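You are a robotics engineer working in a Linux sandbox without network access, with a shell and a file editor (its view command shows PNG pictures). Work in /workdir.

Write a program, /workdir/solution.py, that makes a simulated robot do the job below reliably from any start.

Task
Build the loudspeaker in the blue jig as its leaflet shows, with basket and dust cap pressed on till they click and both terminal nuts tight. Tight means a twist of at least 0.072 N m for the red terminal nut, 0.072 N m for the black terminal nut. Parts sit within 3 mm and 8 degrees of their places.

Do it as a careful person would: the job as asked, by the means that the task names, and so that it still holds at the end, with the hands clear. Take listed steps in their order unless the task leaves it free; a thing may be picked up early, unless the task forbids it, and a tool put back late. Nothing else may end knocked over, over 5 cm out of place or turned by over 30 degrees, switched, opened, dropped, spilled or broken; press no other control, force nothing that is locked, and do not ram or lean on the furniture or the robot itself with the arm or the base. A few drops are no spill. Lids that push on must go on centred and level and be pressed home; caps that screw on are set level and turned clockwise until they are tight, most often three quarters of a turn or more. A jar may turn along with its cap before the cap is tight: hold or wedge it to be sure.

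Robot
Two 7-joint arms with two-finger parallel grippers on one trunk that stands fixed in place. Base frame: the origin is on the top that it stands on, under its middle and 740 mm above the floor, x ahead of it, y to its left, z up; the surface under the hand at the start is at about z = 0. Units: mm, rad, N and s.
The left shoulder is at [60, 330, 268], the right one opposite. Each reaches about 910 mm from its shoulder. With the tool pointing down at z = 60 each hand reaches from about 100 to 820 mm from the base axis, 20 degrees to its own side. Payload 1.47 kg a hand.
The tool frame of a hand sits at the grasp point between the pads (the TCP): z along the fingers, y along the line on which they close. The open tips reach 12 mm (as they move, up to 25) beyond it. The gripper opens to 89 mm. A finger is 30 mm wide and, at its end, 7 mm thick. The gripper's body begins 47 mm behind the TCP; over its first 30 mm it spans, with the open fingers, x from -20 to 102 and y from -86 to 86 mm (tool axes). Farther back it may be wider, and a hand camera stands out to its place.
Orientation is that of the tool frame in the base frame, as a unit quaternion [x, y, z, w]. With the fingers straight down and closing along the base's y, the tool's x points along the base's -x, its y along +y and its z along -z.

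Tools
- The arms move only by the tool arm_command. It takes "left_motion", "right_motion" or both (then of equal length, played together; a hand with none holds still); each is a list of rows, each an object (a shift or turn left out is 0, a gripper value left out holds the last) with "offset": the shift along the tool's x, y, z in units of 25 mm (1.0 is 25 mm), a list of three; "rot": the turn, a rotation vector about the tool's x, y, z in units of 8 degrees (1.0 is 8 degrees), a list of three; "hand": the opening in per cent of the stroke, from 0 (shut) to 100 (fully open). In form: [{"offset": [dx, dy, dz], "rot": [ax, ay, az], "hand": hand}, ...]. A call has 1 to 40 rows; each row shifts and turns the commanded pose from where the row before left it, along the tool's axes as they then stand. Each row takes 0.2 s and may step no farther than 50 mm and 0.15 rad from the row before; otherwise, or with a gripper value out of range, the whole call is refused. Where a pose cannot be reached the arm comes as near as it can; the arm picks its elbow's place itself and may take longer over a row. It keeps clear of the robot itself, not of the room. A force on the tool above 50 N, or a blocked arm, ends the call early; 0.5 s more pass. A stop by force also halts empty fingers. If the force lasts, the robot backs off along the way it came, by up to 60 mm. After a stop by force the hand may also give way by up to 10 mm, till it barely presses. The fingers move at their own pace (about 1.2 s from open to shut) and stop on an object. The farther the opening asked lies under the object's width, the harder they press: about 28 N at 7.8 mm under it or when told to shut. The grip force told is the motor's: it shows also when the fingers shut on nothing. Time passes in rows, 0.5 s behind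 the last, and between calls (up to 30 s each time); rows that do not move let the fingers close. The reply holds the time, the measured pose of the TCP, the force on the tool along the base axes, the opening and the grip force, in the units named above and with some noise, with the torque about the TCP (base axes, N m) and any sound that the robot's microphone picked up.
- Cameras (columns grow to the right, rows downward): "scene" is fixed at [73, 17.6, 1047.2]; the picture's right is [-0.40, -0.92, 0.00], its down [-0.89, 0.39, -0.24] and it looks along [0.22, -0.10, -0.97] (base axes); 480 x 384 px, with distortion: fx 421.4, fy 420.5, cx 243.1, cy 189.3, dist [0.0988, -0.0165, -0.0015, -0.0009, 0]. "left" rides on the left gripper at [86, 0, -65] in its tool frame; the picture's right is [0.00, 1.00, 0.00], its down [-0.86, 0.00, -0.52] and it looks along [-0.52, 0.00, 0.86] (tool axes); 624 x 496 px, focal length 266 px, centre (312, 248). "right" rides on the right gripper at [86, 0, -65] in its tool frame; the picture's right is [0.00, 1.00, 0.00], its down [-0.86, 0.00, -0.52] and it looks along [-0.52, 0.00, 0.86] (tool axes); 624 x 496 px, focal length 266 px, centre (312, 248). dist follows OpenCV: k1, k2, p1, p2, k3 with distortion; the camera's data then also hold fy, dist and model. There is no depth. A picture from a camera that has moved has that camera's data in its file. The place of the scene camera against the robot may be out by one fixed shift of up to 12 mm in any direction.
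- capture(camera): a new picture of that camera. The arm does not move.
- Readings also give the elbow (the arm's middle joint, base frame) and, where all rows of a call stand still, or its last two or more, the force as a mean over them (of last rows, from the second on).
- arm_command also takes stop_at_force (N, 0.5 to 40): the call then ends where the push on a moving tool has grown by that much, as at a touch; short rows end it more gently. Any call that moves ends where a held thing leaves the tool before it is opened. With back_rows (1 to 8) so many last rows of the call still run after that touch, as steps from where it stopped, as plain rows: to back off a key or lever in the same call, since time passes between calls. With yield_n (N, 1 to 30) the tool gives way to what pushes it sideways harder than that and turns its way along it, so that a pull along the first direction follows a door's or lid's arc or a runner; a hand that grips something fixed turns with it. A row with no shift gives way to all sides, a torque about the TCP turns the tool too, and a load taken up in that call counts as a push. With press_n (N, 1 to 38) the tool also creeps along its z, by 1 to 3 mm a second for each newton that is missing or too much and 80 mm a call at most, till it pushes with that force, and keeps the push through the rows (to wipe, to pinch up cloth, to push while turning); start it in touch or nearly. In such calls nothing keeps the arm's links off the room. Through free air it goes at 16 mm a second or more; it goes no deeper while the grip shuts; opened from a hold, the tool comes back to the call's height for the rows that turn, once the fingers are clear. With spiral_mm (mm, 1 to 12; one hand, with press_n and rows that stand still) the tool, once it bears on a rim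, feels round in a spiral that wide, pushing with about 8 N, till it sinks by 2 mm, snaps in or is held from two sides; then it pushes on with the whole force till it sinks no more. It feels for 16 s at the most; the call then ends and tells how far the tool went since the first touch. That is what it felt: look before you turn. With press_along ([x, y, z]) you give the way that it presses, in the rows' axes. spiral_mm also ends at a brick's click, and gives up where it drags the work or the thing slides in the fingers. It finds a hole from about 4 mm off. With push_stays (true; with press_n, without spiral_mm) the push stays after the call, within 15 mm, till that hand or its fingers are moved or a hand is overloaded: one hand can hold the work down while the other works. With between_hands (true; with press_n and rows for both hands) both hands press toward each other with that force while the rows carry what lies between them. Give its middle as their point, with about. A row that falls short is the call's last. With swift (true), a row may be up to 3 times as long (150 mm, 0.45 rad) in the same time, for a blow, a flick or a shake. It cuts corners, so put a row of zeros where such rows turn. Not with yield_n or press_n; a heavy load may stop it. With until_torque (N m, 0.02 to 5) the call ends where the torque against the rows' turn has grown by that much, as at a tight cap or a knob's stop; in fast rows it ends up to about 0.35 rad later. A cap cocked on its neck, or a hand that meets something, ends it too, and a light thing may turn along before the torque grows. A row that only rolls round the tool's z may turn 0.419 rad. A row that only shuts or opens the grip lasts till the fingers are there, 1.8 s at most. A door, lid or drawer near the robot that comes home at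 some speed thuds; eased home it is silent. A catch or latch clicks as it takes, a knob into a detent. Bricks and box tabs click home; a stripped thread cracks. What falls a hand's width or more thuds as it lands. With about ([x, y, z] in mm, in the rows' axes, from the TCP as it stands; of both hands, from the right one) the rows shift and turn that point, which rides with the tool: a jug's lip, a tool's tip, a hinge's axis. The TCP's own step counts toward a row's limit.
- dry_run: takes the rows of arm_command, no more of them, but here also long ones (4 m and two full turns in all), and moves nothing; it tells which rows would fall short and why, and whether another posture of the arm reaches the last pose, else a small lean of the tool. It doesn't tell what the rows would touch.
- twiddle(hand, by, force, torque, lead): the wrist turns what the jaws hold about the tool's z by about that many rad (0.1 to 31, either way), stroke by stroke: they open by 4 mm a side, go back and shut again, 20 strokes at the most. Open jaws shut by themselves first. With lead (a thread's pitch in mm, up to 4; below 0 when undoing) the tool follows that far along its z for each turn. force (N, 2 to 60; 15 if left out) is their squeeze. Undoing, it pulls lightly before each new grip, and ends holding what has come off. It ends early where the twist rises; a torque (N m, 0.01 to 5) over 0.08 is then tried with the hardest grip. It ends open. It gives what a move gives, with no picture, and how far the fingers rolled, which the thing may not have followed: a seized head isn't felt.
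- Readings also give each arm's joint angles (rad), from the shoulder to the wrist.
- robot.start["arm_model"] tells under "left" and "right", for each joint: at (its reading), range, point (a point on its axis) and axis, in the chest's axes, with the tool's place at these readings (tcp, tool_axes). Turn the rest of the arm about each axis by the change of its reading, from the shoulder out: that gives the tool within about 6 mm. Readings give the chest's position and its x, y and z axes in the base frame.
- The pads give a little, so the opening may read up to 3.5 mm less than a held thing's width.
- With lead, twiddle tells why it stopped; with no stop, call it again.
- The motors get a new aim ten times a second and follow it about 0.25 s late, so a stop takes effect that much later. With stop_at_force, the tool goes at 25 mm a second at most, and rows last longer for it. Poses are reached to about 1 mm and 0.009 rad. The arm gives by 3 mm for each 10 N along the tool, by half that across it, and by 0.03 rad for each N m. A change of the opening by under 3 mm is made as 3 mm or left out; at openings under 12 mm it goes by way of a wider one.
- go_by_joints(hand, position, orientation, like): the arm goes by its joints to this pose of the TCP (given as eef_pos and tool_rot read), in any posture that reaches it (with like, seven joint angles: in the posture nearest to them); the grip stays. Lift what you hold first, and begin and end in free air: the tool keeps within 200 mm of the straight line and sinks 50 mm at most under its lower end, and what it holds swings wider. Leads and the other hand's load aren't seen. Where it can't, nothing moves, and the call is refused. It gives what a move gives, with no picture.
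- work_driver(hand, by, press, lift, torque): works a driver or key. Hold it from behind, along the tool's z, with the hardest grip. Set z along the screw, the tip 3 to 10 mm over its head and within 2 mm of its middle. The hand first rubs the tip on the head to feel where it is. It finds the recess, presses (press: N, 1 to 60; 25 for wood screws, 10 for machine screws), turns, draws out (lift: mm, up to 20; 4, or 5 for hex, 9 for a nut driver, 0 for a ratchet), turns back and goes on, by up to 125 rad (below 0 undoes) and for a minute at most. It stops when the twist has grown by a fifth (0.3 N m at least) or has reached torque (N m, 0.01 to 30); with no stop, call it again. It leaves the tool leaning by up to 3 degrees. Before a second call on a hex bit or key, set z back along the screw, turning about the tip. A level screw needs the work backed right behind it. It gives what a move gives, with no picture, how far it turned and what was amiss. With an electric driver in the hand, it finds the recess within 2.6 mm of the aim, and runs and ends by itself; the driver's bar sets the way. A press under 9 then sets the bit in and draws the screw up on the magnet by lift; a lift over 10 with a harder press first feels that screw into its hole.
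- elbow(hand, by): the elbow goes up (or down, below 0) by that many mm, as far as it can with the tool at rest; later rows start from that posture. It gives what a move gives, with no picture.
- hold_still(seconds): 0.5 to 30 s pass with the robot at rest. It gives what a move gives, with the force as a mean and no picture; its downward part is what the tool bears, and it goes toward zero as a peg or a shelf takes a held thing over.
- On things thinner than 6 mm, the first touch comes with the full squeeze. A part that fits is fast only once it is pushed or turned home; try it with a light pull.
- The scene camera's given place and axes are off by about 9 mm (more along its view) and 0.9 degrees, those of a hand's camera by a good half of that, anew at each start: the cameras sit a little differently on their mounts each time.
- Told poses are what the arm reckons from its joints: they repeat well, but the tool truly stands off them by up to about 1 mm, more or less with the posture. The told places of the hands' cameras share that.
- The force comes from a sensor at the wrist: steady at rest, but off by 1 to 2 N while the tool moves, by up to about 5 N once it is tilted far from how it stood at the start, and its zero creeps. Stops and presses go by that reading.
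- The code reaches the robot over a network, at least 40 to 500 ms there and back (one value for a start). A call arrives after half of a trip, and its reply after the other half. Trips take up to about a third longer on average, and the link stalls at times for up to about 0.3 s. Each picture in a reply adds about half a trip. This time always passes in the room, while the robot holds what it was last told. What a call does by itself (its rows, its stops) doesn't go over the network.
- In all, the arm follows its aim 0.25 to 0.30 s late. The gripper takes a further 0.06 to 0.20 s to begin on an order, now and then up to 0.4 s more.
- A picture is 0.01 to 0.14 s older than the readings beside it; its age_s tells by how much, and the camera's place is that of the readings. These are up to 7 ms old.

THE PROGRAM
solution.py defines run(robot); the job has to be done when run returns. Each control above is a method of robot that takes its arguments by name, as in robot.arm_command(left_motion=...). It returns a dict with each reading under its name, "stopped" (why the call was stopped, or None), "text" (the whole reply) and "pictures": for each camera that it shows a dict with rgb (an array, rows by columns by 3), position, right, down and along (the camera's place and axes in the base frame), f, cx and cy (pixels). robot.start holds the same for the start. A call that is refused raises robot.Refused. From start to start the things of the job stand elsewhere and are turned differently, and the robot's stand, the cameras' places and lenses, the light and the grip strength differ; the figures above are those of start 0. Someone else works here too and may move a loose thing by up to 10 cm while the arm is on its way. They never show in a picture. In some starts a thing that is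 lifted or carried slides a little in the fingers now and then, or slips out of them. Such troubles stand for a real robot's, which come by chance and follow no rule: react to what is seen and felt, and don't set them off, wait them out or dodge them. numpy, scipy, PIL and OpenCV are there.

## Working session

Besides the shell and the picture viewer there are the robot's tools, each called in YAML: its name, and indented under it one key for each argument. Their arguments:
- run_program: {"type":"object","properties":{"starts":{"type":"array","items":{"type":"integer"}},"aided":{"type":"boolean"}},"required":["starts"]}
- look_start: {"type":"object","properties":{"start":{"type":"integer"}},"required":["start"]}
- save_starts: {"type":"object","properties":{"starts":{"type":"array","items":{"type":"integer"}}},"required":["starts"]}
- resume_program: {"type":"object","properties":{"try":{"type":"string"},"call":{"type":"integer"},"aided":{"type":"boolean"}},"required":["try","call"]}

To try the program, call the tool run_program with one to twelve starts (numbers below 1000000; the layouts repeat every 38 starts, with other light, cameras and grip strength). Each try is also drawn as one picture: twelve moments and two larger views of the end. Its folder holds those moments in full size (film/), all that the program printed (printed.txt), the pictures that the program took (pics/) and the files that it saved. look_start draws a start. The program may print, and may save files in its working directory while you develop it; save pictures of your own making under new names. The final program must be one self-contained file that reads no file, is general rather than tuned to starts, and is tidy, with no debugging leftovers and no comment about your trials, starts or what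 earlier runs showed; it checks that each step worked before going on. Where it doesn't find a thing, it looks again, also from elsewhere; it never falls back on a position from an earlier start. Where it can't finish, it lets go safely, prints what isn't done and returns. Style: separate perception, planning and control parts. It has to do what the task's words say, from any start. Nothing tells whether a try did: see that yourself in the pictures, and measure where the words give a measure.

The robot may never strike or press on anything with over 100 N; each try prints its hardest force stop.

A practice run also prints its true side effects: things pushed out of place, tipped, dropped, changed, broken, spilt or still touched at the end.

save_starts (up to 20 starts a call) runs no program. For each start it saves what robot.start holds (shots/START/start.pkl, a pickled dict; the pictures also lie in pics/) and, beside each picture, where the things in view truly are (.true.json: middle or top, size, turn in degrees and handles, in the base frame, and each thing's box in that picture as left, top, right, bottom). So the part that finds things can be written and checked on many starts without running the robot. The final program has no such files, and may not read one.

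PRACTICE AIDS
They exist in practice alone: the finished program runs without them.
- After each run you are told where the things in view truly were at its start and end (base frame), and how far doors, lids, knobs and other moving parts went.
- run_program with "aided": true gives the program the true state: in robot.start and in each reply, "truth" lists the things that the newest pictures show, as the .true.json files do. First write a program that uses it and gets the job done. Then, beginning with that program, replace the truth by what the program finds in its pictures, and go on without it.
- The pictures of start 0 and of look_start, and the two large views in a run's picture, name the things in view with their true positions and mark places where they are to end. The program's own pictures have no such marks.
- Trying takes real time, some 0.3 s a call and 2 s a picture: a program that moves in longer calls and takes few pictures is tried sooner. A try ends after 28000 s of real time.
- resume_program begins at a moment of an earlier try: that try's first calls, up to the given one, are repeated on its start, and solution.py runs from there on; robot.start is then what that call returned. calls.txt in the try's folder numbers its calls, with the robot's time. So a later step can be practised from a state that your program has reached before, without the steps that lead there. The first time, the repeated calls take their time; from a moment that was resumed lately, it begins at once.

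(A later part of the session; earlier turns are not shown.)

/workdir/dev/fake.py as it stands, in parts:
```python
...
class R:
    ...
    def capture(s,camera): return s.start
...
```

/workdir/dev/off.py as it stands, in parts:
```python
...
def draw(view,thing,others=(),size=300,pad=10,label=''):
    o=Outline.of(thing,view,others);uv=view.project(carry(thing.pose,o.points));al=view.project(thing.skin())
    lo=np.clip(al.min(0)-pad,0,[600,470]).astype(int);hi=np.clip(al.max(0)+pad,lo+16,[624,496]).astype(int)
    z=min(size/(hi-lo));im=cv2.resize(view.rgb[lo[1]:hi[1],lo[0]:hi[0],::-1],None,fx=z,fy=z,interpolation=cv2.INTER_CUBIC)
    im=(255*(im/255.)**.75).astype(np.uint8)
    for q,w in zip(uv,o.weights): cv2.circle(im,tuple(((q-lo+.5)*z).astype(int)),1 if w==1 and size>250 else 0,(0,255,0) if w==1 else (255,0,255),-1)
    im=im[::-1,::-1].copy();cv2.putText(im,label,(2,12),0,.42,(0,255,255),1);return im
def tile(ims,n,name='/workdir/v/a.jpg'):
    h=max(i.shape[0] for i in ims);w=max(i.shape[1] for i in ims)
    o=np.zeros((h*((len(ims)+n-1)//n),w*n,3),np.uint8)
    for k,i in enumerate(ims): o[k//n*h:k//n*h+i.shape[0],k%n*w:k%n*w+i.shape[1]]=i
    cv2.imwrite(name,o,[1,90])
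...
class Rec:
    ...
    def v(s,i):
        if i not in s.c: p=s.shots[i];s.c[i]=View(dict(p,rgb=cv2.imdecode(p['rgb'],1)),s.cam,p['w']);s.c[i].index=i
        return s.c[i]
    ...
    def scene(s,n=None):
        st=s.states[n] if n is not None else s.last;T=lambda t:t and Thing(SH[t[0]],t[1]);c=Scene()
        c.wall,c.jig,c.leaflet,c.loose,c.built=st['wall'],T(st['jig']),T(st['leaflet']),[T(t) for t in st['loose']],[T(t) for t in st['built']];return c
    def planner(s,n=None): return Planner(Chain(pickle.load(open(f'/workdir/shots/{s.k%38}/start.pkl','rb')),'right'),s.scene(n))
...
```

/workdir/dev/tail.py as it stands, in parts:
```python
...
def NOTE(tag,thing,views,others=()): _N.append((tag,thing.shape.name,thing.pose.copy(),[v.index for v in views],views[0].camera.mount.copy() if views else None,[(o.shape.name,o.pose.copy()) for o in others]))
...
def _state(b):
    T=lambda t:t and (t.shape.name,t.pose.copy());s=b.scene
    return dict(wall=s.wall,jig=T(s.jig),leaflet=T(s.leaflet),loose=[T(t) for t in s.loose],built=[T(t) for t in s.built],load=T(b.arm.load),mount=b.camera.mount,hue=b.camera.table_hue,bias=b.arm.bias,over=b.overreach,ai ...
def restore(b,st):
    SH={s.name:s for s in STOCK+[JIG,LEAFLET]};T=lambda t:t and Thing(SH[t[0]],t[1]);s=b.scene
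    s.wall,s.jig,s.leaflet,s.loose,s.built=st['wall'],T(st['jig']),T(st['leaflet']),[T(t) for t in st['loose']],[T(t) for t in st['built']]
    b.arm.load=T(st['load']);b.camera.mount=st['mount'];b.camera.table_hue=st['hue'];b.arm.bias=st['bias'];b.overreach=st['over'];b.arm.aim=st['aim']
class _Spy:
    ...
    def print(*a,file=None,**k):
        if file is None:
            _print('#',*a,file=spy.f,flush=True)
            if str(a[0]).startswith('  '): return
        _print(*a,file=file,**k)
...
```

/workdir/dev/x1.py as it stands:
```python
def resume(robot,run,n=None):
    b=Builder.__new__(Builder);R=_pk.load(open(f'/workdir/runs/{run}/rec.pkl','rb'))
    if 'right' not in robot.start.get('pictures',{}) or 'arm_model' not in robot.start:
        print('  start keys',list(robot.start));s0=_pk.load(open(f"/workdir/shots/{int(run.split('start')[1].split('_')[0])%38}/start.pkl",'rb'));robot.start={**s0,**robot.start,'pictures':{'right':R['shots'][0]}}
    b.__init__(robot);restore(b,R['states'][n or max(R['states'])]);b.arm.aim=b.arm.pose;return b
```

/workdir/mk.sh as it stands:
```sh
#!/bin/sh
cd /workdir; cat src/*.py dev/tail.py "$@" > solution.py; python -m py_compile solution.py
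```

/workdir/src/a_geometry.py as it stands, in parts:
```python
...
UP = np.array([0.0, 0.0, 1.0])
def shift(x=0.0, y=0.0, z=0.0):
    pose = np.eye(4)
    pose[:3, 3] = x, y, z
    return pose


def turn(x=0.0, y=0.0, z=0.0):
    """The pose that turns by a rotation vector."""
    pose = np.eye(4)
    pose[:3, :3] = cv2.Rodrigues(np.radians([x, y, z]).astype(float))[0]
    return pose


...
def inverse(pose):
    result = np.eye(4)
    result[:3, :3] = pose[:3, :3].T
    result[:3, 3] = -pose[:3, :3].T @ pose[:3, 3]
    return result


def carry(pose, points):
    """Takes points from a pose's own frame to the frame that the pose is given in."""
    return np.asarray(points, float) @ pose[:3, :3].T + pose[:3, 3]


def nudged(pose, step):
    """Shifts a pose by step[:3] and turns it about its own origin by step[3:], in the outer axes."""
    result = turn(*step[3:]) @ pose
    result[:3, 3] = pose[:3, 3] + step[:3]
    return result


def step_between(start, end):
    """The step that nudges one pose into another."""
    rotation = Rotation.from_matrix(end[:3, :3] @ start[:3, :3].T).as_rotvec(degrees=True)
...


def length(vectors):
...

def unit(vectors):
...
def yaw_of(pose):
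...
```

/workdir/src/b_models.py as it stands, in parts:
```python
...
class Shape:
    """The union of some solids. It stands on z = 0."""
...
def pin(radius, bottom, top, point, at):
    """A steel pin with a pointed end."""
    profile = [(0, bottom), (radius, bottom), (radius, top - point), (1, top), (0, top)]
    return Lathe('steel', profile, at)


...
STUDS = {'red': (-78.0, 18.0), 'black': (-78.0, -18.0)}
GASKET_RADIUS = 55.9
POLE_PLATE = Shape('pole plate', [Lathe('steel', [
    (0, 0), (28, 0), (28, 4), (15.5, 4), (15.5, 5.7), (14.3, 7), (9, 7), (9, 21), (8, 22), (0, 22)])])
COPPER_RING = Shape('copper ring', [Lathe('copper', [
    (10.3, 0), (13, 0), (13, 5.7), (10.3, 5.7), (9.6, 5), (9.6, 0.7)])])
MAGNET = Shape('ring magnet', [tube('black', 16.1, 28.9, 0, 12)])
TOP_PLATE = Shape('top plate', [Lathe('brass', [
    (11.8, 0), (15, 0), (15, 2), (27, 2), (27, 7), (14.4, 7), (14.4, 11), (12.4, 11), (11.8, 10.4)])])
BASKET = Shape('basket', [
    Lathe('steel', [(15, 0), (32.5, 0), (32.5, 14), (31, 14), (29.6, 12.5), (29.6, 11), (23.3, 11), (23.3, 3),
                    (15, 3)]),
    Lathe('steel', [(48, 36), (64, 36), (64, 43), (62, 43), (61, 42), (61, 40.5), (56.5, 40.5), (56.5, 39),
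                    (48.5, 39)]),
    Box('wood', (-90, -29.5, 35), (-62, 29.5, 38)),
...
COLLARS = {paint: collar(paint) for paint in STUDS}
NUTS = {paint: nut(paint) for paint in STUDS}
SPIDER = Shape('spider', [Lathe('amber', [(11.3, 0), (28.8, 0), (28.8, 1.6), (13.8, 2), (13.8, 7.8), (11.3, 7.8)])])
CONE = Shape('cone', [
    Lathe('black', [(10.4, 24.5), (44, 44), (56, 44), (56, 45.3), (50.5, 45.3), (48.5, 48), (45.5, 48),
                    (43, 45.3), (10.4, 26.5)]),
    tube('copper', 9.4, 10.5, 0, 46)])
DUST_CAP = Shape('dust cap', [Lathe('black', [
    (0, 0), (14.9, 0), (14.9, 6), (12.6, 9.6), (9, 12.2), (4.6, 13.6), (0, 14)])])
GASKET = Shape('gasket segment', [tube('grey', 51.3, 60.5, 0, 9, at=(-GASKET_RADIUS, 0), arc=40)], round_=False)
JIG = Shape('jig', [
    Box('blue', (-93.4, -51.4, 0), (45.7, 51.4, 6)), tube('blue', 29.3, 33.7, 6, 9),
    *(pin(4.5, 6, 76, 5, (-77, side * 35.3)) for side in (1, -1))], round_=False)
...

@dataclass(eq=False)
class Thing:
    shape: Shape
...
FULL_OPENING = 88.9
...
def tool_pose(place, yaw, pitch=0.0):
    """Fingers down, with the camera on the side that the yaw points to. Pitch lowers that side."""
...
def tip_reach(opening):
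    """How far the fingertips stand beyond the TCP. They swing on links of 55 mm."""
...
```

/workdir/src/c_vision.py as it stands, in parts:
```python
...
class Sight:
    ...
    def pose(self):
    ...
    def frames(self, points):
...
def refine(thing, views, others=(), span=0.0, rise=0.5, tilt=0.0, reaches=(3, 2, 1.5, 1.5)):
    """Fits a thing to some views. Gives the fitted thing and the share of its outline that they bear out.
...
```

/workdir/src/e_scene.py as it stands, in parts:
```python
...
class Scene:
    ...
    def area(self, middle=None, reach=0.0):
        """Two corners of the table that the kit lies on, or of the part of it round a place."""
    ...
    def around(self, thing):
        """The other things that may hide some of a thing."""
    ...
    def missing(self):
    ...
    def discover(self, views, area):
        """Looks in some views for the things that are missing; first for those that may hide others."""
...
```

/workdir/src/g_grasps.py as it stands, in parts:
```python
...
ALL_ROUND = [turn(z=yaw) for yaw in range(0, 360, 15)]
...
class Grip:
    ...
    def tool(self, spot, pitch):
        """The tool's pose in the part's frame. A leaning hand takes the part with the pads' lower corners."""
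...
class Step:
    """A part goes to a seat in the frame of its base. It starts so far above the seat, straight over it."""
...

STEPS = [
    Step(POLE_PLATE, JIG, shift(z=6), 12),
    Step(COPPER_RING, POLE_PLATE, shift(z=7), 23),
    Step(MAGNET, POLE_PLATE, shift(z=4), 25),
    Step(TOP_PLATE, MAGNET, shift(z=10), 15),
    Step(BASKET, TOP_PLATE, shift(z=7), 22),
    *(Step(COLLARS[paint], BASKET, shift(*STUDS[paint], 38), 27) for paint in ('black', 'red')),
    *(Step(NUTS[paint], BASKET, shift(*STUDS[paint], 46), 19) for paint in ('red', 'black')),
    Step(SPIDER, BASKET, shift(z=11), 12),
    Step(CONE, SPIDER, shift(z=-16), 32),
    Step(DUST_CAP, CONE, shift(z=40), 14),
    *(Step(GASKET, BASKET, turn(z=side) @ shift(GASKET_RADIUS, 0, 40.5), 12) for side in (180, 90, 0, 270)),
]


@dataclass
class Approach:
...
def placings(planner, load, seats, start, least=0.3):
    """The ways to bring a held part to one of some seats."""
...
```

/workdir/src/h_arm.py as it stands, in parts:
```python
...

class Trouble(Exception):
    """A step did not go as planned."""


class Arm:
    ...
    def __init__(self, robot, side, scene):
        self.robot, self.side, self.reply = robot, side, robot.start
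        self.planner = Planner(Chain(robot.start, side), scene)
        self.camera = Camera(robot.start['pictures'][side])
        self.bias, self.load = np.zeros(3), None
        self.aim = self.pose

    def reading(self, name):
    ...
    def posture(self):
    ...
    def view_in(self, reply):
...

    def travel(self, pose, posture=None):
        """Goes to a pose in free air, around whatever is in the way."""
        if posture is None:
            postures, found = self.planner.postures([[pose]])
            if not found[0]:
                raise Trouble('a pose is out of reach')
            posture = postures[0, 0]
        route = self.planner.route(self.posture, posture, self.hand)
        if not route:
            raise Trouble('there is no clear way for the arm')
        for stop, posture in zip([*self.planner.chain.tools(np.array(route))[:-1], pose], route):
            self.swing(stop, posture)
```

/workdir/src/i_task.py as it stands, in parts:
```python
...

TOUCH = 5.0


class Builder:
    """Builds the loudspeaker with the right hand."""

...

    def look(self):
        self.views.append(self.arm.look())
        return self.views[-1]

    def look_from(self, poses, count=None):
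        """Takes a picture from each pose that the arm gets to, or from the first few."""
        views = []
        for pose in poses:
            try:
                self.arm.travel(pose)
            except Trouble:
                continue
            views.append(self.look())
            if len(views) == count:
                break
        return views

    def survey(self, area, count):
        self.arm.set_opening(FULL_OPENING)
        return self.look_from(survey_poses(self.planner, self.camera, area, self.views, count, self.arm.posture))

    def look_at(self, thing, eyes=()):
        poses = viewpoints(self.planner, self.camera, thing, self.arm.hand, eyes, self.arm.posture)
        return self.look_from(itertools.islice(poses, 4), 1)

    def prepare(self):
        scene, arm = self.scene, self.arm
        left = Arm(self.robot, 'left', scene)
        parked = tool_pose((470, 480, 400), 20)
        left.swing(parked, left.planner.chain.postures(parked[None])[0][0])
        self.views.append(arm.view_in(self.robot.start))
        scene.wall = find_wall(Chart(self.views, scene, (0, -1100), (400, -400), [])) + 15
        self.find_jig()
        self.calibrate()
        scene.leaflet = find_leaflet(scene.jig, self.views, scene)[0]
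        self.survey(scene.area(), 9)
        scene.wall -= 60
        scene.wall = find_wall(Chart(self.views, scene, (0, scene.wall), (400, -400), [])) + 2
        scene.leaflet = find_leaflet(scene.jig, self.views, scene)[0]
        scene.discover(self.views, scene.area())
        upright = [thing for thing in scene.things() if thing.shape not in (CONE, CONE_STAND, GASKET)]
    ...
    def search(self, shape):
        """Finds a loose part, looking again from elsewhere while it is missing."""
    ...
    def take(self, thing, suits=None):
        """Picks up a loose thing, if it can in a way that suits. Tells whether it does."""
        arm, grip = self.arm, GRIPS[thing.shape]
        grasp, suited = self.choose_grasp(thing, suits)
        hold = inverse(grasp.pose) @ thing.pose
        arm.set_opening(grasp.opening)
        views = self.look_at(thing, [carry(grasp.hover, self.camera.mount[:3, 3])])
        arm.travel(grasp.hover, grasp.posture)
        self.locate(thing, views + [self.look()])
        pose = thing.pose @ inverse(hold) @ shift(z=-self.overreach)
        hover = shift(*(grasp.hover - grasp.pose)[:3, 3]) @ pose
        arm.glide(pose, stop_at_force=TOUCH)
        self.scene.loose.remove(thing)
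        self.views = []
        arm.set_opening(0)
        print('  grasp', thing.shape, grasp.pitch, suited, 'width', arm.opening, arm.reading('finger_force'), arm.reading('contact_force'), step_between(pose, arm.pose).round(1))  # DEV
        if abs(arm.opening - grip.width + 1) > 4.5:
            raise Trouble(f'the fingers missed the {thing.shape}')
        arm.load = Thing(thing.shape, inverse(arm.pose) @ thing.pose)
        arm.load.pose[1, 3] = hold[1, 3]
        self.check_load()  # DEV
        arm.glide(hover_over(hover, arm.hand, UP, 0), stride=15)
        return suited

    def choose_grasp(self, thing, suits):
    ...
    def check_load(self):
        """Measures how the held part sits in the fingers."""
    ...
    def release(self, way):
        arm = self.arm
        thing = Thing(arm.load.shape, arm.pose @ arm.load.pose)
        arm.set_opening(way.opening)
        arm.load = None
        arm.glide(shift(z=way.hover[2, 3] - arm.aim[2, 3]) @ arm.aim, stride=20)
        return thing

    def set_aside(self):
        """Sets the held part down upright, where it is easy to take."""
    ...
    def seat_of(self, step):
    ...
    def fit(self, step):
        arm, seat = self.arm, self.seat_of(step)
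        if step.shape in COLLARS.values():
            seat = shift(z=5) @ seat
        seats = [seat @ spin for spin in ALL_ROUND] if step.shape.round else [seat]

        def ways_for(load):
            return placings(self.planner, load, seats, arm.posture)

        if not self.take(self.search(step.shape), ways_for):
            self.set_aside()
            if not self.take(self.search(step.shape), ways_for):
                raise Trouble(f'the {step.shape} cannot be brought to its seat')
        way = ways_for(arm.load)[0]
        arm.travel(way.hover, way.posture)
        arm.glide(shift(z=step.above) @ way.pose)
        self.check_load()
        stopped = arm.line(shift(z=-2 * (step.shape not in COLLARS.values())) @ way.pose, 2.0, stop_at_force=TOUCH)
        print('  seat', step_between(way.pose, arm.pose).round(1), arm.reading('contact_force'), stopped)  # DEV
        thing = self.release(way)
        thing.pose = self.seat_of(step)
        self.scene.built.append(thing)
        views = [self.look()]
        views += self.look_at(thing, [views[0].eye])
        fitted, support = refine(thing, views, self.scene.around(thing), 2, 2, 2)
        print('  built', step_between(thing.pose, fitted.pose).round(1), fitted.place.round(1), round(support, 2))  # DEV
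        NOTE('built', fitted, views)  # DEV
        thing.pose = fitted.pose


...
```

View /workdir/v/a.jpg

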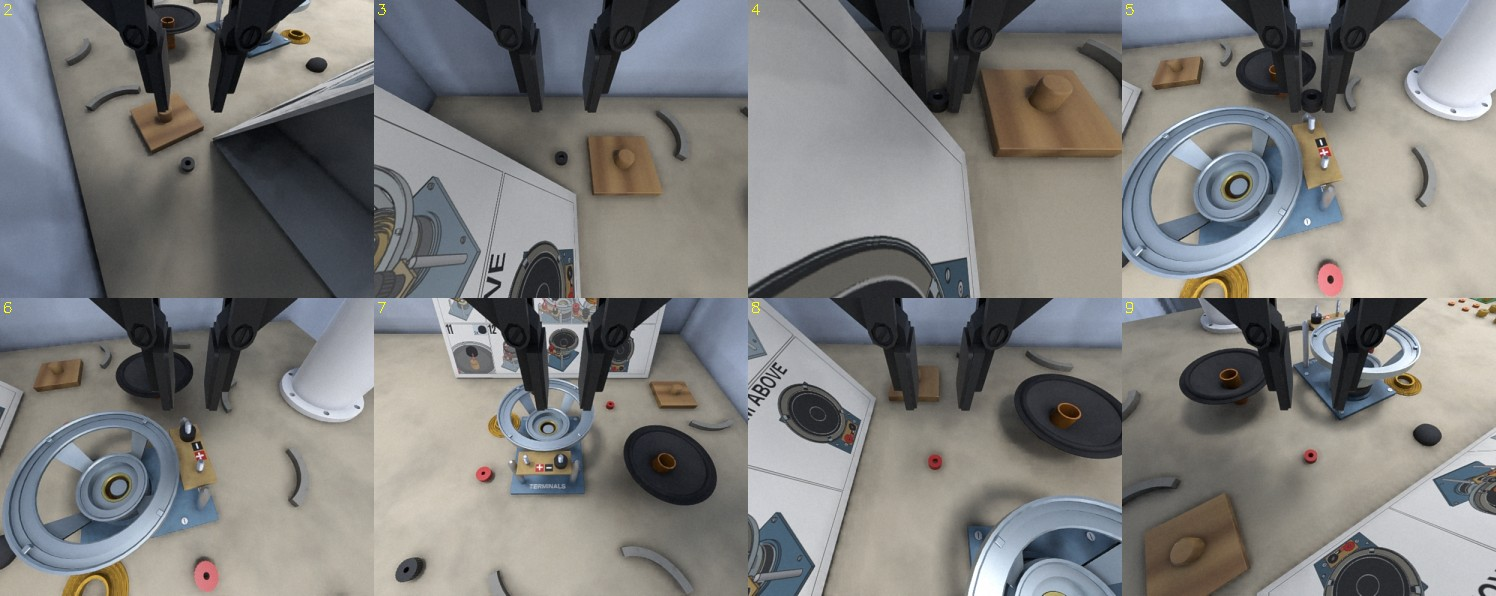

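```bash
cd /workdir && cat > /tmp/a.py <<'E'
exec(open('/workdir/dev/off.py').read())
R=Rec('014*');R0=Rec('013*')
STUD=Shape('stud',[pin(2.4,0,19,2,(0,0))])
ims=[]
for V,b in ((R.V([0,1,5]),R.scene().built[4]),(R0.V([49,50]),R.scene(0).built[4]),(R0.V([45,46]),Thing(BASKET,[n for n in R0.notes if n[1]=='basket'][0][2]))):
    b,s=refine(b,V,(),2,2,2);print(b.place,yaw_of(b.pose),s)
    for at in STUDS.values():
        st,s=refine(Thing(STUD,b.pose@shift(*at,38)),V,(),2,1);print(carry(inverse(b.pose),st.place),s,[carry(inverse(b.pose),refine(st,[v],(),0,.01)[0].place) for v in V])
        ims+=[draw(v,st,size=240,pad=10) for v in V if v.frames(st.middle)]
tile(ims,7)
E
python /tmp/a.py
```

```text
[ 386.18 -232.58   28.24] 1.2922791507025855 0.8346978190174542
[-78.16  18.3   38.25] 0.8202976011241594 [array([-78.23,  18.26,  38.25]), array([-78.32,  18.54,  38.25]), array([-78.16,  18.23,  38.25])]
[-78.32 -17.89  38.23] 0.8465243902439026 [array([-78.36, -17.94,  38.23]), array([-78.71, -17.64,  38.23]), array([-78.26, -17.93,  38.23])]
[ 386.49 -233.05   29.58] 0.8154639978933703 0.8812721419238386
[-77.96  18.07  38.21] 0.8267857142857142 [array([-78.28,  18.36,  38.21]), array([-77.95,  17.93,  38.21])]
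[-77.67 -18.19  38.76] 0.8460126793460128 [array([-77.86, -18.06,  38.76]), array([-77.49, -18.51,  38.76])]
[487.62  91.85   0.39] -166.74282594385423 0.8068680133711944
[-78.09  18.25  38.57] 0.8170708955223881 [array([-78.07,  17.95,  38.57]), array([-78.4 ,  18.57,  38.57])]
[-77.42 -18.14  39.06] 0.8598214285714285 [array([-77.41, -18.23,  39.06]), array([-77.64, -17.95,  39.06])]
```

View /workdir/v/a.jpg

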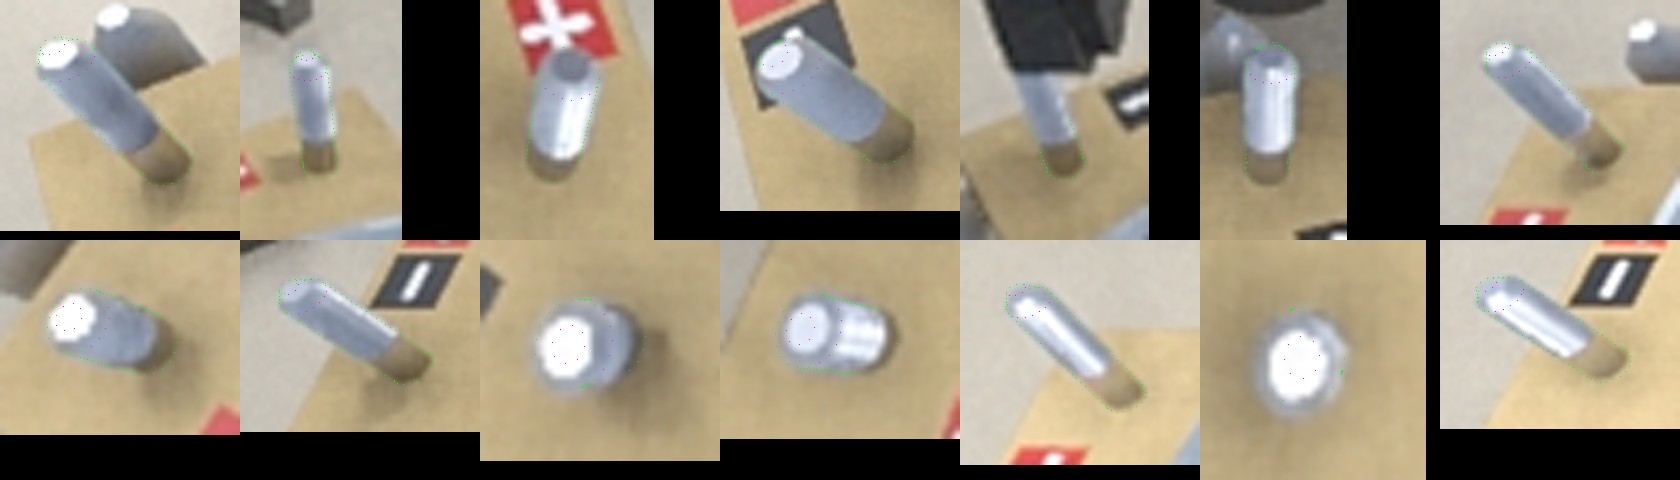

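```bash
cd /workdir && python - <<'E'
p='src/h_arm.py';s=open(p).read()
s=s.replace("""        self.bias, self.load = np.zeros(3), None
        self.aim = self.pose
""","""        self.bias, self.load, self.heard = np.zeros(3), None, ''
""")
old=s[s.index("    def look(self):"):s.index("    def travel(self")]
new='''    def look(self):
        """Takes a picture once the arm has come to rest."""
        self.play([{}])
        view = self.view_in(self.robot.capture(camera=self.side))
        self.bias = self.bias + (view.tool - self.pose)[:3, 3]
        return view

    def order(self, control, **arguments):
        """Calls one of the robot's controls. Gives the reason if it was stopped."""
        try:
            self.reply = control(**arguments)
        except self.robot.Refused as refusal:
            raise Trouble(f'a move was refused: {refusal}') from None
        self.heard += str(self.reply.get('heard', ''))
        return self.reply['stopped']

    def play(self, rows, **options):
        return self.order(self.robot.arm_command, **{f'{self.side}_motion': rows}, **options)

    def line(self, pose, stride=30.0, **options):
        """Goes straight to a pose, and makes up for what the last move missed by."""
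        step = step_between(self.pose, pose)
        count = min(int(max(length(step[:3]) / stride, length(step[3:]) / 7)) + 1, 40)
        axes = [nudged(self.pose, step * row / count)[:3, :3] for row in range(count)]
        return self.play([{'offset': (step[:3] @ turned / count / 25).tolist(),
                           'rot': (step[3:] @ turned / count / 8).tolist()} for turned in axes], **options)

    def glide(self, pose, stride=30.0, **options):
        """Goes straight to a pose, where nothing should be in the way."""
        for _ in range(2):
            stopped = self.line(pose, stride, **options)
            if stopped:
                raise Trouble(stopped)
            if length((self.pose - pose)[:3, 3]) < 3:
                return
        raise Trouble('the hand fell short')

    def ease_to(self, pose):
        """Goes gently to a pose in ever shorter moves, so as to get there exactly."""
        back = (self.pose - pose)[:3, 3]
        for rest in [rest for rest in (7, 3, 0) if rest < length(back) - 1]:
            self.glide(shift(*unit(back) * rest) @ pose, stop_at_force=TOUCH)

    def set_opening(self, opening):
        return self.play([{'hand': float(np.clip(100 * opening / FULL_OPENING, 0, 100))}])

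    def swing(self, pose, posture):
        stopped = self.order(self.robot.go_by_joints, hand=self.side, position=(pose[:3, 3] - self.bias).tolist(),
                             orientation=Rotation.from_matrix(pose[:3, :3]).as_quat().tolist(), like=posture.tolist())
        if stopped:
            raise Trouble(stopped)

'''
s=s.replace(old,new).replace('''

class Trouble(Exception):''','''
TOUCH = 5.0


class Trouble(Exception):''')
open(p,'w').write(s)
p='src/i_task.py';s=open(p).read()
s=s.replace("TOUCH = 5.0\n\n","").replace("arm.aim","arm.pose")
s=s.replace("""        arm.glide(pose, stop_at_force=TOUCH)
        self.scene.loose""","""        arm.ease_to(pose)
        self.scene.loose""")
s=s.replace("""        arm.glide(shift(z=step.above) @ way.pose)
        self.check_load()
""","""        self.check_load()
        arm.ease_to(shift(z=step.above) @ way.pose)
        print('  above', step_between(way.pose, arm.pose).round(1))  # DEV
""")
open(p,'w').write(s)
p='src/g_grasps.py';s=open(p).read()
old=s[s.index("STEPS = ["):s.index("@dataclass\nclass Approach")]
s=s.replace(old,'''STEPS = [
    Step(POLE_PLATE, JIG, shift(z=6), 6),
    Step(COPPER_RING, POLE_PLATE, shift(z=7.5), 17),
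    Step(MAGNET, POLE_PLATE, shift(z=4.5), 12),
    Step(TOP_PLATE, MAGNET, shift(z=10), 6),
    Step(BASKET, TOP_PLATE, shift(z=7.5), 16),
    *(Step(COLLARS[paint], BASKET, shift(*STUDS[paint], 38), 22) for paint in ('black', 'red')),
    *(Step(NUTS[paint], BASKET, shift(*STUDS[paint], 46), 14) for paint in ('red', 'black')),
    Step(SPIDER, BASKET, shift(z=11), 6),
    Step(CONE, SPIDER, shift(z=-16), 27),
    Step(DUST_CAP, CONE, shift(z=40), 9),
    *(Step(GASKET, BASKET, turn(z=side) @ shift(GASKET_RADIUS, 0, 40.5), 8) for side in (180, 90, 0, 270)),
]


''')
open(p,'w').write(s)
p='dev/tail.py';s=open(p).read()
s=s.replace("aim=b.arm.aim,","").replace(";b.arm.aim=st['aim']","")
open(p,'w').write(s)
E
sed -i 's/b.arm.aim=b.arm.pose;//' dev/x1.py
sed -i 's/(radius, top - point), (1, top), (0, top)/(radius, top - point), (1.5, top), (0, top)/' src/b_models.py
cat > dev/x2.py <<'E'
def experiment(robot):
    b=resume(robot,'014_start18');arm=b.arm;sc=b.scene
    arm.set_opening(28);arm.glide(shift(z=90)@arm.pose)
    b.views=[];ar=sc.area(arm.pose[:3,3],130);b.survey(ar,2);sc.discover(b.views,ar);print(sc.missing())
    STEPS[6].above=17;b.fit(STEPS[6])
    step=STEPS[7];seat=b.seat_of(step)
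    wf=lambda load: placings(b.planner,load,[seat@s for s in ALL_ROUND],arm.posture)
    if not b.take(b.search(step.shape),wf): b.set_aside();b.take(b.search(step.shape),wf)
    ways=wf(arm.load);print('  ',[(round(yaw_of(w.pose)),round(w.posture[6],1),w.opening) for w in ways]);print(b.planner.chain.axes[6]@b.planner.chain.tool[:3,2])
    way=min(ways,key=lambda w:w.posture[6]*(b.planner.chain.axes[6]@b.planner.chain.tool[:3,2]))
    arm.travel(way.hover,way.posture);b.check_load();arm.ease_to(shift(z=step.above)@way.pose)
    P=lambda t:print(t,step_between(way.pose,arm.pose).round(1),arm.reading('contact_force'),arm.reading('torque'),arm.opening,arm.heard,(arm.reply['stopped'] or '')[:90])
    P('above');arm.line(way.pose,1.5,stop_at_force=4);P('touch');b.look()
    for i in range(10):
        st=arm.play([{'rot':[0,0,.75]}]*5+[{}]*2,press_n=3,until_torque=.06);P(i)
        if st: break
    b.look();print(arm.reply['text'])
E
./mk.sh dev/x1.py dev/x2.py; tail -1 runs/014_start18/calls.txt
```

```text
267 393.4 s arm_command
```

resume_program:
  try: "014_start18"
  call: 267

```text
start 18: the program ran to its end; ended at 495 s after 72 calls; force stops 0; side effects: dr nut red is still touched; picture: runs/015_start18/film.png
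truly, at the start (base frame, mm): pole plate middle [167.0, 25.0, 11.0], turned -144.0 degrees; copper ring middle [100.0, -170.0, 3.0], turned 75.0 degrees; ring magnet middle [301.0, 82.0, 6.0], turned 124.0 degrees; top plate middle [392.0, -56.0, 6.0], turned 114.0 degrees; red terminal collar middle [460.0, -349.0, 4.0], turned 14.0 degrees; black terminal collar middle [558.0, -487.0, 4.0], turned -44.0 degrees; yellow spider middle [417.0, -152.0, 4.0], turned 83.0 degrees; speaker cone middle [324.0, -391.0, 24.0], turned 167.0 degrees; gasket segment middle [181.0, -207.0, 5.0], turned 62.0 degrees; gasket segment middle [212.0, -361.0, 5.0], turned -119.0 degrees; gasket segment middle [412.0, -524.0, 5.0], turned 92.0 degrees; speaker basket middle [500.0, 93.0, 29.0], turned 103.0 degrees; red terminal nut middle [319.0, -142.0, 6.0], turned 153.0 degrees; black terminal nut middle [208.0, -87.0, 6.0], turned -21.0 degrees; dust cap middle [506.0, -206.0, 7.0], turned 108.0 degrees; cone stand middle [490.0, -480.0, 12.0], turned -90.0 degrees
truly, at the end (base frame, mm): pole plate middle [386.0, -235.0, 17.0], turned 156.0 degrees; ring magnet middle [386.0, -234.0, 17.0], turned 78.0 degrees; top plate middle [387.0, -235.0, 26.0], turned 25.0 degrees; red terminal collar middle [307.0, -217.0, 70.0], turned -13.0 degrees; black terminal collar middle [308.0, -253.0, 71.0], turned -61.0 degrees; yellow spider middle [417.0, -152.0, 4.0], turned 83.0 degrees; speaker cone middle [324.0, -391.0, 24.0], turned 167.0 degrees; gasket segment middle [270.0, -540.0, 5.0], turned -37.0 degrees; gasket segment middle [181.0, -207.0, 5.0], turned 62.0 degrees; gasket segment middle [212.0, -361.0, 5.0], turned -119.0 degrees; gasket segment middle [412.0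, -524.0, 5.0], turned 92.0 degrees; speaker basket middle [373.0, -234.0, 57.0], turned -89.0 degrees; red terminal nut middle [307.0, -217.0, 84.0], turned -57.0 degrees; black terminal nut middle [208.0, -87.0, 6.0], turned -21.0 degrees; dust cap middle [506.0, -206.0, 7.0], turned 108.0 degrees; loudspeaker leaflet middle [639.0, -235.0, 133.0], turned -90.0 degrees
[]
0.9999999999991676
above [ 0.3  0.1 13.5  0.   0.4  0.5] [ 0.2 -0.5  0.2] [0.08 0.03 0.02] 20.3  
touch [ 0.4  0.3  4.8 -0.  -0.2 -0.1] [ 0.2 -0.6  0.6] [0.06 0.02 0.02] 20.3  stopped in row 9 (right hand): the force on the tool changed by as much as was asked; the 
0 [  0.3   0.4   4.3  -0.   -0.4 -30.2] [-0.8 -0.4  3.5] [0.1  0.05 0.  ] 20.3  
1 [ -0.    0.5   3.9   0.2  -0.5 -60.1] [-0.9 -0.3  3.1] [0.1  0.03 0.  ] 20.3  
2 [  0.1   0.6   3.7   0.5  -0.7 -90.1] [-0.8  0.   3.4] [0.09 0.04 0.02] 20.3  
3 [   0.3    0.5    3.6    0.6   -0.8 -120.3] [-0.7 -0.2  3.4] [0.06 0.02 0.01] 20.3  
4 [  -0.1    0.5    3.2    0.3   -0.8 -150.4] [-0.5 -0.1  3.1] [0.03 0.03 0.01] 20.3  
5 [ -0.3   0.4   2.7  -0.4   0.8 179.9] [-0.7  0.3  3.2] [0.   0.01 0.02] 20.3  
6 [ -0.1   0.6   2.6  -0.2   0.6 150. ] [ 0.7 -0.2  1. ] [0.08 0.05 0.  ] 20.3  
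7 [  0.4   0.8   2.9  -0.    0.5 120.1] [-0.8  2.2  2.7] [0.17 0.05 0.01] 20.3  
8 [ 0.4  0.8  3.  -0.   0.3 89.9] [-0.7  2.8  2.7] [0.13 0.05 0.01] 20.3  
9 [-0.1  0.7  2.7 -0.1  0.1 60.1] [-1.  -0.2  3.5] [0.08 0.   0.01] 20.3  
t: 494.5
left_eef_pos: [470.1, 480.2, 400.1]
left_tool_rot: [0.985, 0.173, 0.0, 0.0]
left_contact_force: [-0.9, 0.6, 1.0]
left_mean force: [-0.84, 0.46, 0.78]
left_torque: [-0.06, -0.15, 0.0]
left_width: 88.9
left_finger_force: 0.1
left_joint angles: [-0.316, -0.113, -0.033, 1.672, -0.003, 1.583, 0.0]
left_elbow: [77.0, 338.0, 564.9]
right_eef_pos: [306.9, -216.5, 108.0]
right_tool_rot: [-0.617, 0.787, -0.004, 0.0]
right_contact_force: [-1.0, -0.3, 3.2]
right_mean force: [-0.96, -0.16, 3.31]
right_torque: [0.12, -0.02, 0.01]
right_width: 20.3
right_finger_force: 28.2
right_joint angles: [-0.37, -0.731, 0.885, 2.848, 0.688, 0.935, 1.726]
right_elbow: [-84.9, -229.9, 508.1]
right joints allow a turn about the tool's z of: [1.571, -6.109]
chest position: [-0.1, -0.0, 268.0]
chest axes: [[1.0, 0.0, 0.0], [0.0, 1.0, 0.0], [0.0, 0.0, 1.0]]
cpu 7
```

```bash
cd /workdir; grep '^#  ' runs/015*/log.txt | cut -c1-220
```

```text
#   start keys ['stopped', 'text', 't', 'left_eef_pos', 'left_tool_rot', 'left_contact_force', 'left_mean force', 'left_torque', 'left_width', 'left_finger_force', 'left_joint angles', 'left_elbow', 'right_eef_pos', 'rig
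#   locate red collar [-0.3  0.3 -0.1  0.   0.   0. ] [ 476.1 -276.6   -0.2] 0.87
#   grasp red collar 0 True width 14.3 27.6 [ 0.4 -0.1  0.6] [ 0.  -0.8  0.5 -0.   0.  -0.3]
#   load [-0.6  0.1  0.  -0.   0.   0. ] 0.9 [-1.   0.2  0.4 -0.3 -1.1 -0. ] 0.9
#   load [-0.4 -0.1  0.1  0.   0.  -0. ] 0.92 [-1.  -0.1  0.6 -0.1 -0.4  0. ] 0.95
#   above [-0.  -0.5 17.4 -0.2  0.3 -0.1]
#   seat [-1.3  0.8 -0.2 -0.2 -0.3  0.5] [ 1.  -0.1  0.2] None
#   built [ 0.4 -0.2  1.  -0.8 -0.1 -0. ] [ 308.2 -216.3   67.1] 0.91
#   locate red nut [ 0.   0.2 -0.1  0.   0.   0. ] [ 319.1 -140.6   -0.4] 1.0
#   grasp red nut 0 True width 20.3 27.7 [ 0.3 -0.5  0.4] [-0.8  0.7  0.4  0.   0.4 -0. ]
#   load [-0.8 -0.1  0.2 -0.  -0.   0. ] 0.95 [-2.6  0.   1.7 -0.2 -0.7  0. ] 0.98
#    [(106, np.float64(-1.4), 28), (91, np.float64(-1.2), 28), (76, np.float64(-0.9), 28), (-74, np.float64(1.7), 28), (-89, np.float64(2.0), 28), (-104, np.float64(2.3), 28), (61, np.float64(-0.6), 28), (-119, np.float6
#   load [-0.5  0.   0.2 -0.   0.   0. ] 0.61 [-3.2 -0.1  2.2  0.5  0.   0. ] 0.97
```

```bash
cd /workdir && ./lg 015 14 60 150 | sed "s/,'stop_at_force': 5.0//" | grep -v load
```

```text
14 gj {'position': [480.83,-280.14,113.79],} -> 417.2 [480.5,-280.2,113.3] [0.1,-0.2,0.0] [0.05,0.02,0.01] 27.6 0.1 []
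#   locate red collar [ 476.1 -276.6   -0.2] 0.87
17 ac {(3,{[0.004,-0.002,1.058],'rot': [-0.0,0.0,-0.005]})} -> 421.9 [480.8,-280.0,34.1] [0.4,-0.2,0.2] [0.03,0.05,0.01] 27.6 0.2
18 ac {(1,{[0.01,-0.009,0.159],'rot': [-0.0,0.0,-0.016]})} -> 422.7 [480.1,-279.7,30.1] [0.7,-0.3,0.3] [0.04,0.12,0.01] 27.6 0.0 
19 ac {(1,{[-0.02,-0.005,0.119],'rot': [-0.0,-0.0,0.043]})} -> 423.5 [480.5,-281.0,27.9] [0.5,-0.4,0.4] [0.08,0.08,0.01] 27.6 0.0
20 ac {(1,{'hand': 0.0})} -> 424.9 [480.5,-280.9,27.6] [0.4,-0.1,0.6] [0.01,0.05,0.02] 14.3 27.6 []
#   grasp red collar 0 True width 14.3 27.6 [ 0.  -0.8  0.5 -0.   0.  -0.3]
23 ac {(6,{[0.001,0.003,-0.589],'rot': [-0.0,0.0,-0.006]})} -> 427.7 [480.8,-279.9,115.5] [0.7,-0.4,0.1] [0.07,0.12,0.02] 14.3 27.7 []
24 gj {'position': [310.74,-222.12,134.06],} -> 430.3 [310.3,-222.1,133.9] [0.6,-0.1,-0.1] [0.03,0.09,0.01] 14.3 28.1 []
27 ac {(1,{[0.003,-0.005,0.449],'rot': [-0.025,0.014,-0.003]})} -> 432.4 [310.6,-222.0,122.8] [0.4,0.0,0.4] [0.01,0.06,0.01] 14.3
28 ac {(1,{[-0.005,-0.005,0.161],'rot': [0.052,0.004,-0.01]})} -> 433.1 [310.9,-221.9,118.5] [0.2,0.1,0.2] [-0.01,0.04,0.01] 14.3
29 ac {(1,{[-0.002,-0.018,0.109],'rot': [-0.002,-0.032,-0.01]})} -> 433.9 [310.5,-222.7,116.2] [0.6,-0.2,0.0] [0.03,0.09,0.01] 14
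#   above [-0.  -0.5 17.4 -0.2  0.3 -0.1]
30 ac {(9,{[0.002,0.002,0.077],'rot': [-0.005,0.001,-0.001]})} -> 436.3 [309.2,-221.4,98.6] [1.0,-0.1,0.2] [0.06,0.03,0.01] 14.3 
#   seat [ 1.  -0.1  0.2] None
31 ac {(1,{'hand': 24.747})} -> 437.8 [309.2,-221.4,98.6] [0.5,-0.2,0.4] [0.04,0.08,0.02] 21.7 0.1 []
32 ac {(2,{[-0.004,0.001,-0.704],})} -> 438.8 [309.4,-222.5,134.0] [0.4,-0.4,-0.1] [0.06,0.05,0.02] 21.7 0.0 []
35 gj {'position': [293.13,-224.33,173.27],} -> 442.4 [292.9,-224.5,173.2] [0.2,-0.2,0.0] [0.03,0.04,0.0] 21.7 0.1 []
#   built [ 308.2 -216.3   67.1] 0.91
38 ac {(1,{'hand': 38.245})} -> 445.9 [292.7,-224.6,173.0] [0.2,-0.1,0.4] [0.02,0.03,0.0] 33.6 0.1 []
39 gj {'position': [302.21,-140.79,109.15],} -> 447.6 [301.8,-140.3,108.7] [0.4,-0.1,0.3] [0.02,0.05,0.02] 33.6 0.0 []
42 gj {'position': [318.46,-141.78,113.55],} -> 451.5 [318.5,-141.6,113.5] [0.2,-0.2,-0.1] [0.04,0.04,0.01] 33.6 0.0 []
#   locate red nut [ 319.1 -140.6   -0.4] 1.0
45 ac {(3,{[-0.003,0.006,1.015],'rot': [0.003,0.004,-0.002]})} -> 456.1 [318.6,-142.2,36.5] [0.4,-0.3,0.3] [0.04,0.05,0.02] 33.6 
46 ac {(1,{[0.006,0.022,0.132],'rot': [0.009,0.011,-0.006]})} -> 456.9 [320.2,-141.8,33.9] [0.4,-0.3,0.4] [0.05,0.06,0.01] 33.6 0
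47 ac {(1,{[0.006,-0.044,0.147],'rot': [0.009,0.011,-0.006]})} -> 457.7 [318.3,-141.2,30.6] [0.5,-0.4,0.0] [0.06,0.08,0.01] 33.6 
48 ac {(1,{'hand': 0.0})} -> 459.1 [318.3,-141.2,30.6] [0.3,-0.5,0.4] [0.07,0.05,0.01] 20.3 27.7 []
#   grasp red nut 0 True width 20.3 27.7 [ 0.3 -0.5  0.4] [-0.8  0.7  0.4  0.   0.4 -0. ]
51 ac {(6,{[-0.004,-0.001,-0.592],'rot': [-0.008,-0.003,-0.001]})} -> 461.8 [318.4,-142.8,119.1] [0.5,-0.4,0.2] [0.07,0.07,0.01] 20.3 27.9 []
#    [(106,np.float64(-1.4),28),(91,np.float64(-1.2),28),(76,np.float64(-0.9),28),(-74,np.float64(1.7),28),(-89,np.float64(2.0),28),(-104,np.float64(2
# 0.9999999999991676
52 gj {'position': [306.73,-217.41,140.52],} -> 465.2 [306.4,-216.9,140.1] [0.4,-0.5,0.5] [0.08,0.07,0.01] 20.3 28.0 []
55 ac {(1,{[-0.009,-0.002,0.548],'rot': [-0.008,0.009,-0.011]})} -> 467.3 [306.9,-217.2,126.7] [0.3,-0.3,0.3] [0.05,0.04,0.01] 20
56 ac {(1,{[0.0,0.013,0.172],'rot': [-0.008,0.009,-0.011]})} -> 468.1 [306.5,-217.3,122.9] [0.3,-0.4,0.6] [0.07,0.06,0.01] 20.3 2
57 ac {(1,{[-0.018,0.011,0.14],'rot': [-0.008,0.009,-0.011]})} -> 468.9 [307.2,-216.8,118.9] [0.2,-0.5,0.2] [0.08,0.03,0.02] 20.3
# above [ 0.2 -0.5  0.2] [0.08 0.03 0.02] 20.3  
58 ac {(10,{[0.001,0.0,0.054],'rot': [0.001,-0.005,0.006]}),'stop_at_force': 4} -> 471.3 [307.3,-216.6,110.2] [0.2,-0.6,0.6] [0.06,0.02,0.02] 20.3 27.
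# touch [ 0.2 -0.6  0.6] [0.06 0.02 0.02] 20.3  stopped in row 9: force; the 
```

```bash
cd /workdir && python - <<'E'
p='src/h_arm.py';s=open(p).read()
s=s.replace("""        self.bias, self.load, self.heard = np.zeros(3), None, ''
""","""        self.bias, self.load, self.heard = np.zeros(3), None, ''
        self.aim = self.pose
""")
old=s[s.index("    def look(self):"):s.index("    def travel(self")]
new='''    def look(self):
        """Takes a picture once the arm has come to rest."""
        self.play([{}], self.aim)
        view = self.view_in(self.robot.capture(camera=self.side))
        change = (view.tool - self.pose)[:3, 3]
        self.bias, self.aim = self.bias + change, shift(*change) @ self.aim
        return view

    def order(self, control, aim, **arguments):
        """Calls a control that leads to an aim (None if it is not known). Gives the reason if it was stopped."""
        try:
            self.reply = control(**arguments)
        except self.robot.Refused as refusal:
            raise Trouble(f'a move was refused: {refusal}') from None
        self.heard += str(self.reply.get('heard', ''))
        self.aim = self.pose if aim is None or self.reply['stopped'] else aim
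        return self.reply['stopped']

    def play(self, rows, aim=None, **options):
        return self.order(self.robot.arm_command, aim, **{f'{self.side}_motion': rows}, **options)

    def line(self, pose, stride=30.0, **options):
        """Goes straight to a pose. Gives the reason if it was stopped."""
        start, step = self.aim, step_between(self.aim, pose)
        count = min(int(max(length(step[:3]) / stride, length(step[3:]) / 7)) + 1, 40)
        axes = [nudged(start, step * row / count)[:3, :3] for row in range(count)]
        rows = [{'offset': (step[:3] @ turned / count / 25).tolist(), 'rot': (step[3:] @ turned / count / 8).tolist()}
                for turned in axes]
        stopped = self.play(rows, pose, **options)
        if stopped and "on the row's line" in stopped:
            way = unit(step[:3])
            self.aim = shift(*way * (way @ (self.pose - pose)[:3, 3])) @ pose
        return stopped

    def glide(self, pose, stride=30.0, **options):
        """Goes straight to a pose, where nothing should be in the way."""
        for _ in range(2):
            stopped = self.line(pose, stride, **options)
            if stopped:
                raise Trouble(stopped)
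            if length((self.pose - pose)[:3, 3]) < 3:
                return
            self.aim = self.pose
        raise Trouble('the hand fell short')

    def set_opening(self, opening):
        return self.play([{'hand': float(np.clip(100 * opening / FULL_OPENING, 0, 100))}], self.aim)

    def swing(self, pose, posture):
        stopped = self.order(self.robot.go_by_joints, pose, hand=self.side, position=(pose[:3, 3] - self.bias).tolist(),
                             orientation=Rotation.from_matrix(pose[:3, :3]).as_quat().tolist(), like=posture.tolist())
        if stopped:
            raise Trouble(stopped)

'''
open(p,'w').write(s.replace(old,new))
p='src/i_task.py';s=open(p).read()
s=s.replace("arm.ease_to(pose)","arm.glide(pose, stop_at_force=TOUCH)").replace("arm.ease_to(","arm.glide(").replace("way.hover[2, 3] - arm.pose[2, 3]) @ arm.pose","way.hover[2, 3] - arm.aim[2, 3]) @ arm.aim")
open(p,'w').write(s)
E
cat > dev/x2.py <<'E'
def experiment(robot):
    b=resume(robot,'015_start18');arm=b.arm;sc=b.scene;p0=arm.pose
    P=lambda t:print(t,arm.reply['t'],step_between(p0,arm.pose).round(1),arm.reading('contact_force'),arm.reading('torque'),arm.opening,arm.posture,[l for l in arm.reply['text'].split('\n') if not re.match('left|right|chest|t:',l)],[k for k in arm.reply if not re.match('left|right|chest',k)],arm.reply['stopped'])
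    for by in (3.14,3.14,12,2):
        arm.order(robot.twiddle,None,hand='right',by=by,lead=2,torque=.11);P(by)
    arm.glide(shift(z=30)@arm.aim)
    th=Thing(NUTS['red'],b.seat_of(STEPS[7]));views=[b.look()];views+=b.look_at(th,[views[0].eye]);f,s=refine(th,views,sc.around(th),2,3,2);print(step_between(th.pose,f.pose).round(1),s);NOTE('nut',f,views)
E
./mk.sh dev/x1.py dev/x2.py; tail -1 runs/015_start18/calls.txt
```

```text
339 494.6 s capture
```

resume_program:
  try: "015_start18"
  call: 339

```text
start 18: the program ran to its end; ended at 609 s after 10 calls; force stops 0; side effects: none; picture: runs/016_start18/film.png
truly, at the start (base frame, mm): pole plate middle [167.0, 25.0, 11.0], turned -144.0 degrees; copper ring middle [100.0, -170.0, 3.0], turned 75.0 degrees; ring magnet middle [301.0, 82.0, 6.0], turned 124.0 degrees; top plate middle [392.0, -56.0, 6.0], turned 114.0 degrees; red terminal collar middle [460.0, -349.0, 4.0], turned 14.0 degrees; black terminal collar middle [558.0, -487.0, 4.0], turned -44.0 degrees; yellow spider middle [417.0, -152.0, 4.0], turned 83.0 degrees; speaker cone middle [324.0, -391.0, 24.0], turned 167.0 degrees; gasket segment middle [181.0, -207.0, 5.0], turned 62.0 degrees; gasket segment middle [212.0, -361.0, 5.0], turned -119.0 degrees; gasket segment middle [412.0, -524.0, 5.0], turned 92.0 degrees; speaker basket middle [500.0, 93.0, 29.0], turned 103.0 degrees; red terminal nut middle [319.0, -142.0, 6.0], turned 153.0 degrees; black terminal nut middle [208.0, -87.0, 6.0], turned -21.0 degrees; dust cap middle [506.0, -206.0, 7.0], turned 108.0 degrees; cone stand middle [490.0, -480.0, 12.0], turned -90.0 degrees
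truly, at the end (base frame, mm): pole plate middle [385.0, -235.0, 17.0], turned 156.0 degrees; copper ring middle [385.0, -235.0, 17.0], turned -15.0 degrees; ring magnet middle [385.0, -235.0, 17.0], turned 79.0 degrees; top plate middle [384.0, -235.0, 26.0], turned 23.0 degrees; red terminal collar middle [307.0, -216.0, 71.0], turned -15.0 degrees; black terminal collar middle [307.0, -252.0, 71.0], turned -62.0 degrees; yellow spider middle [417.0, -152.0, 4.0], turned 83.0 degrees; speaker cone middle [324.0, -391.0, 24.0], turned 167.0 degrees; gasket segment middle [270.0, -540.0, 5.0], turned -37.0 degrees; gasket segment middle [181.0, -207.0, 5.0], turned 62.0 degrees; gasket segment middle [212.0, -361.0, 5.0], turned -119.0 degrees; gasket segment middle [412.0, -524.0, 5.0], turned 92.0 degrees; speaker basket middle [371.0, -235.0, 57.0], turned -91.0 degrees; red terminal nut middle [307.0, -216.0, 83.0], turned -142.0 degrees; black terminal nut middle [208.0, -87.0, 6.0], turned -21.0 degrees; dust cap middle [506.0, -206.0, 7.0], turned 108.0 degrees
3.14 510.1 [  0.3   0.6  -1.2   0.2  -0.1 -60.7] [ 0.5 -0.3  0.3] [0.05 0.06 0.  ] 31.5 [-0.456 -0.787  0.967  2.833  0.766  0.988  2.723] ['fingers rolled: 3.142', 'strokes: 2'] ['stopped', 'text', 't', 'fingers rolled', 'strokes', 'pictures'] None
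3.14 533.1 [  0.    0.9  -1.9   0.4  -0.1 -61. ] [ 0.5 -0.3  0.3] [0.05 0.08 0.01] 31.5 [-0.41  -0.75   0.925  2.843  0.73   0.953  2.759] ['fingers rolled: 3.142', 'strokes: 3'] ['stopped', 'text', 't', 'fingers rolled', 'strokes', 'pictures'] None
12 582.2 [  0.2   0.8  -4.5   1.5   0.3 -28.9] [ 0.8 -0.4  0.2] [0.07 0.12 0.  ] 31.5 [-0.206 -0.616  0.707  2.873  0.553  0.834  2.33 ] ['fingers rolled: 12.008', 'strokes: 5'] ['stopped', 'text', 't', 'fingers rolled', 'strokes', 'pictures'] None
2 604.0 [  0.    1.   -4.7   1.3  -0.4 -21.9] [ 0.4 -0.6  0.1] [0.08 0.06 0.  ] 31.5 [-0.171 -0.613  0.681  2.882  0.529  0.817  2.234] ['fingers rolled: 2.007', 'strokes: 3'] ['stopped', 'text', 't', 'fingers rolled', 'strokes', 'pictures'] None
[-0.6  1.3  1.8  0.1  0.4  0. ] 0.8147435897435897
cpu 1
```

```bash
cd /workdir && cat > dev/x2.py <<'E'
def experiment(robot):
    b=resume(robot,'016_start18');arm=b.arm;sc=b.scene
    P=lambda t:print(t,arm.reply['t'],step_between(p0,arm.pose).round(1),arm.reading('contact_force'),arm.reading('torque'),arm.opening,arm.posture,[l for l in arm.reply['text'].split('\n') if not re.match('left|right|chest|t:',l)],arm.reply['stopped'])
    th=Thing(NUTS['red'],shift(-.6,1.3,1.8)@b.seat_of(STEPS[7]))
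    for by in (6.28,12.56):
        p0=tool_pose(th.place+UP*(6+tip_reach(21)),90)
        arm.travel(shift(z=25)@p0);arm.glide(p0)
        arm.order(robot.twiddle,None,hand='right',by=by,lead=.5,torque=.11);P(by)
        b.look();arm.glide(shift(z=30)@arm.aim)
        views=[b.look()];views+=b.look_at(th,[views[0].eye]);f,s=refine(th,views,sc.around(th),2,3,2);print(step_between(th.pose,f.pose).round(1),s);NOTE('nut',f,views+b.views[-3:-2]);th=f
E
./mk.sh dev/x1.py dev/x2.py; tail -1 runs/016_start18/calls.txt
```

```text
349 609.0 s capture
```

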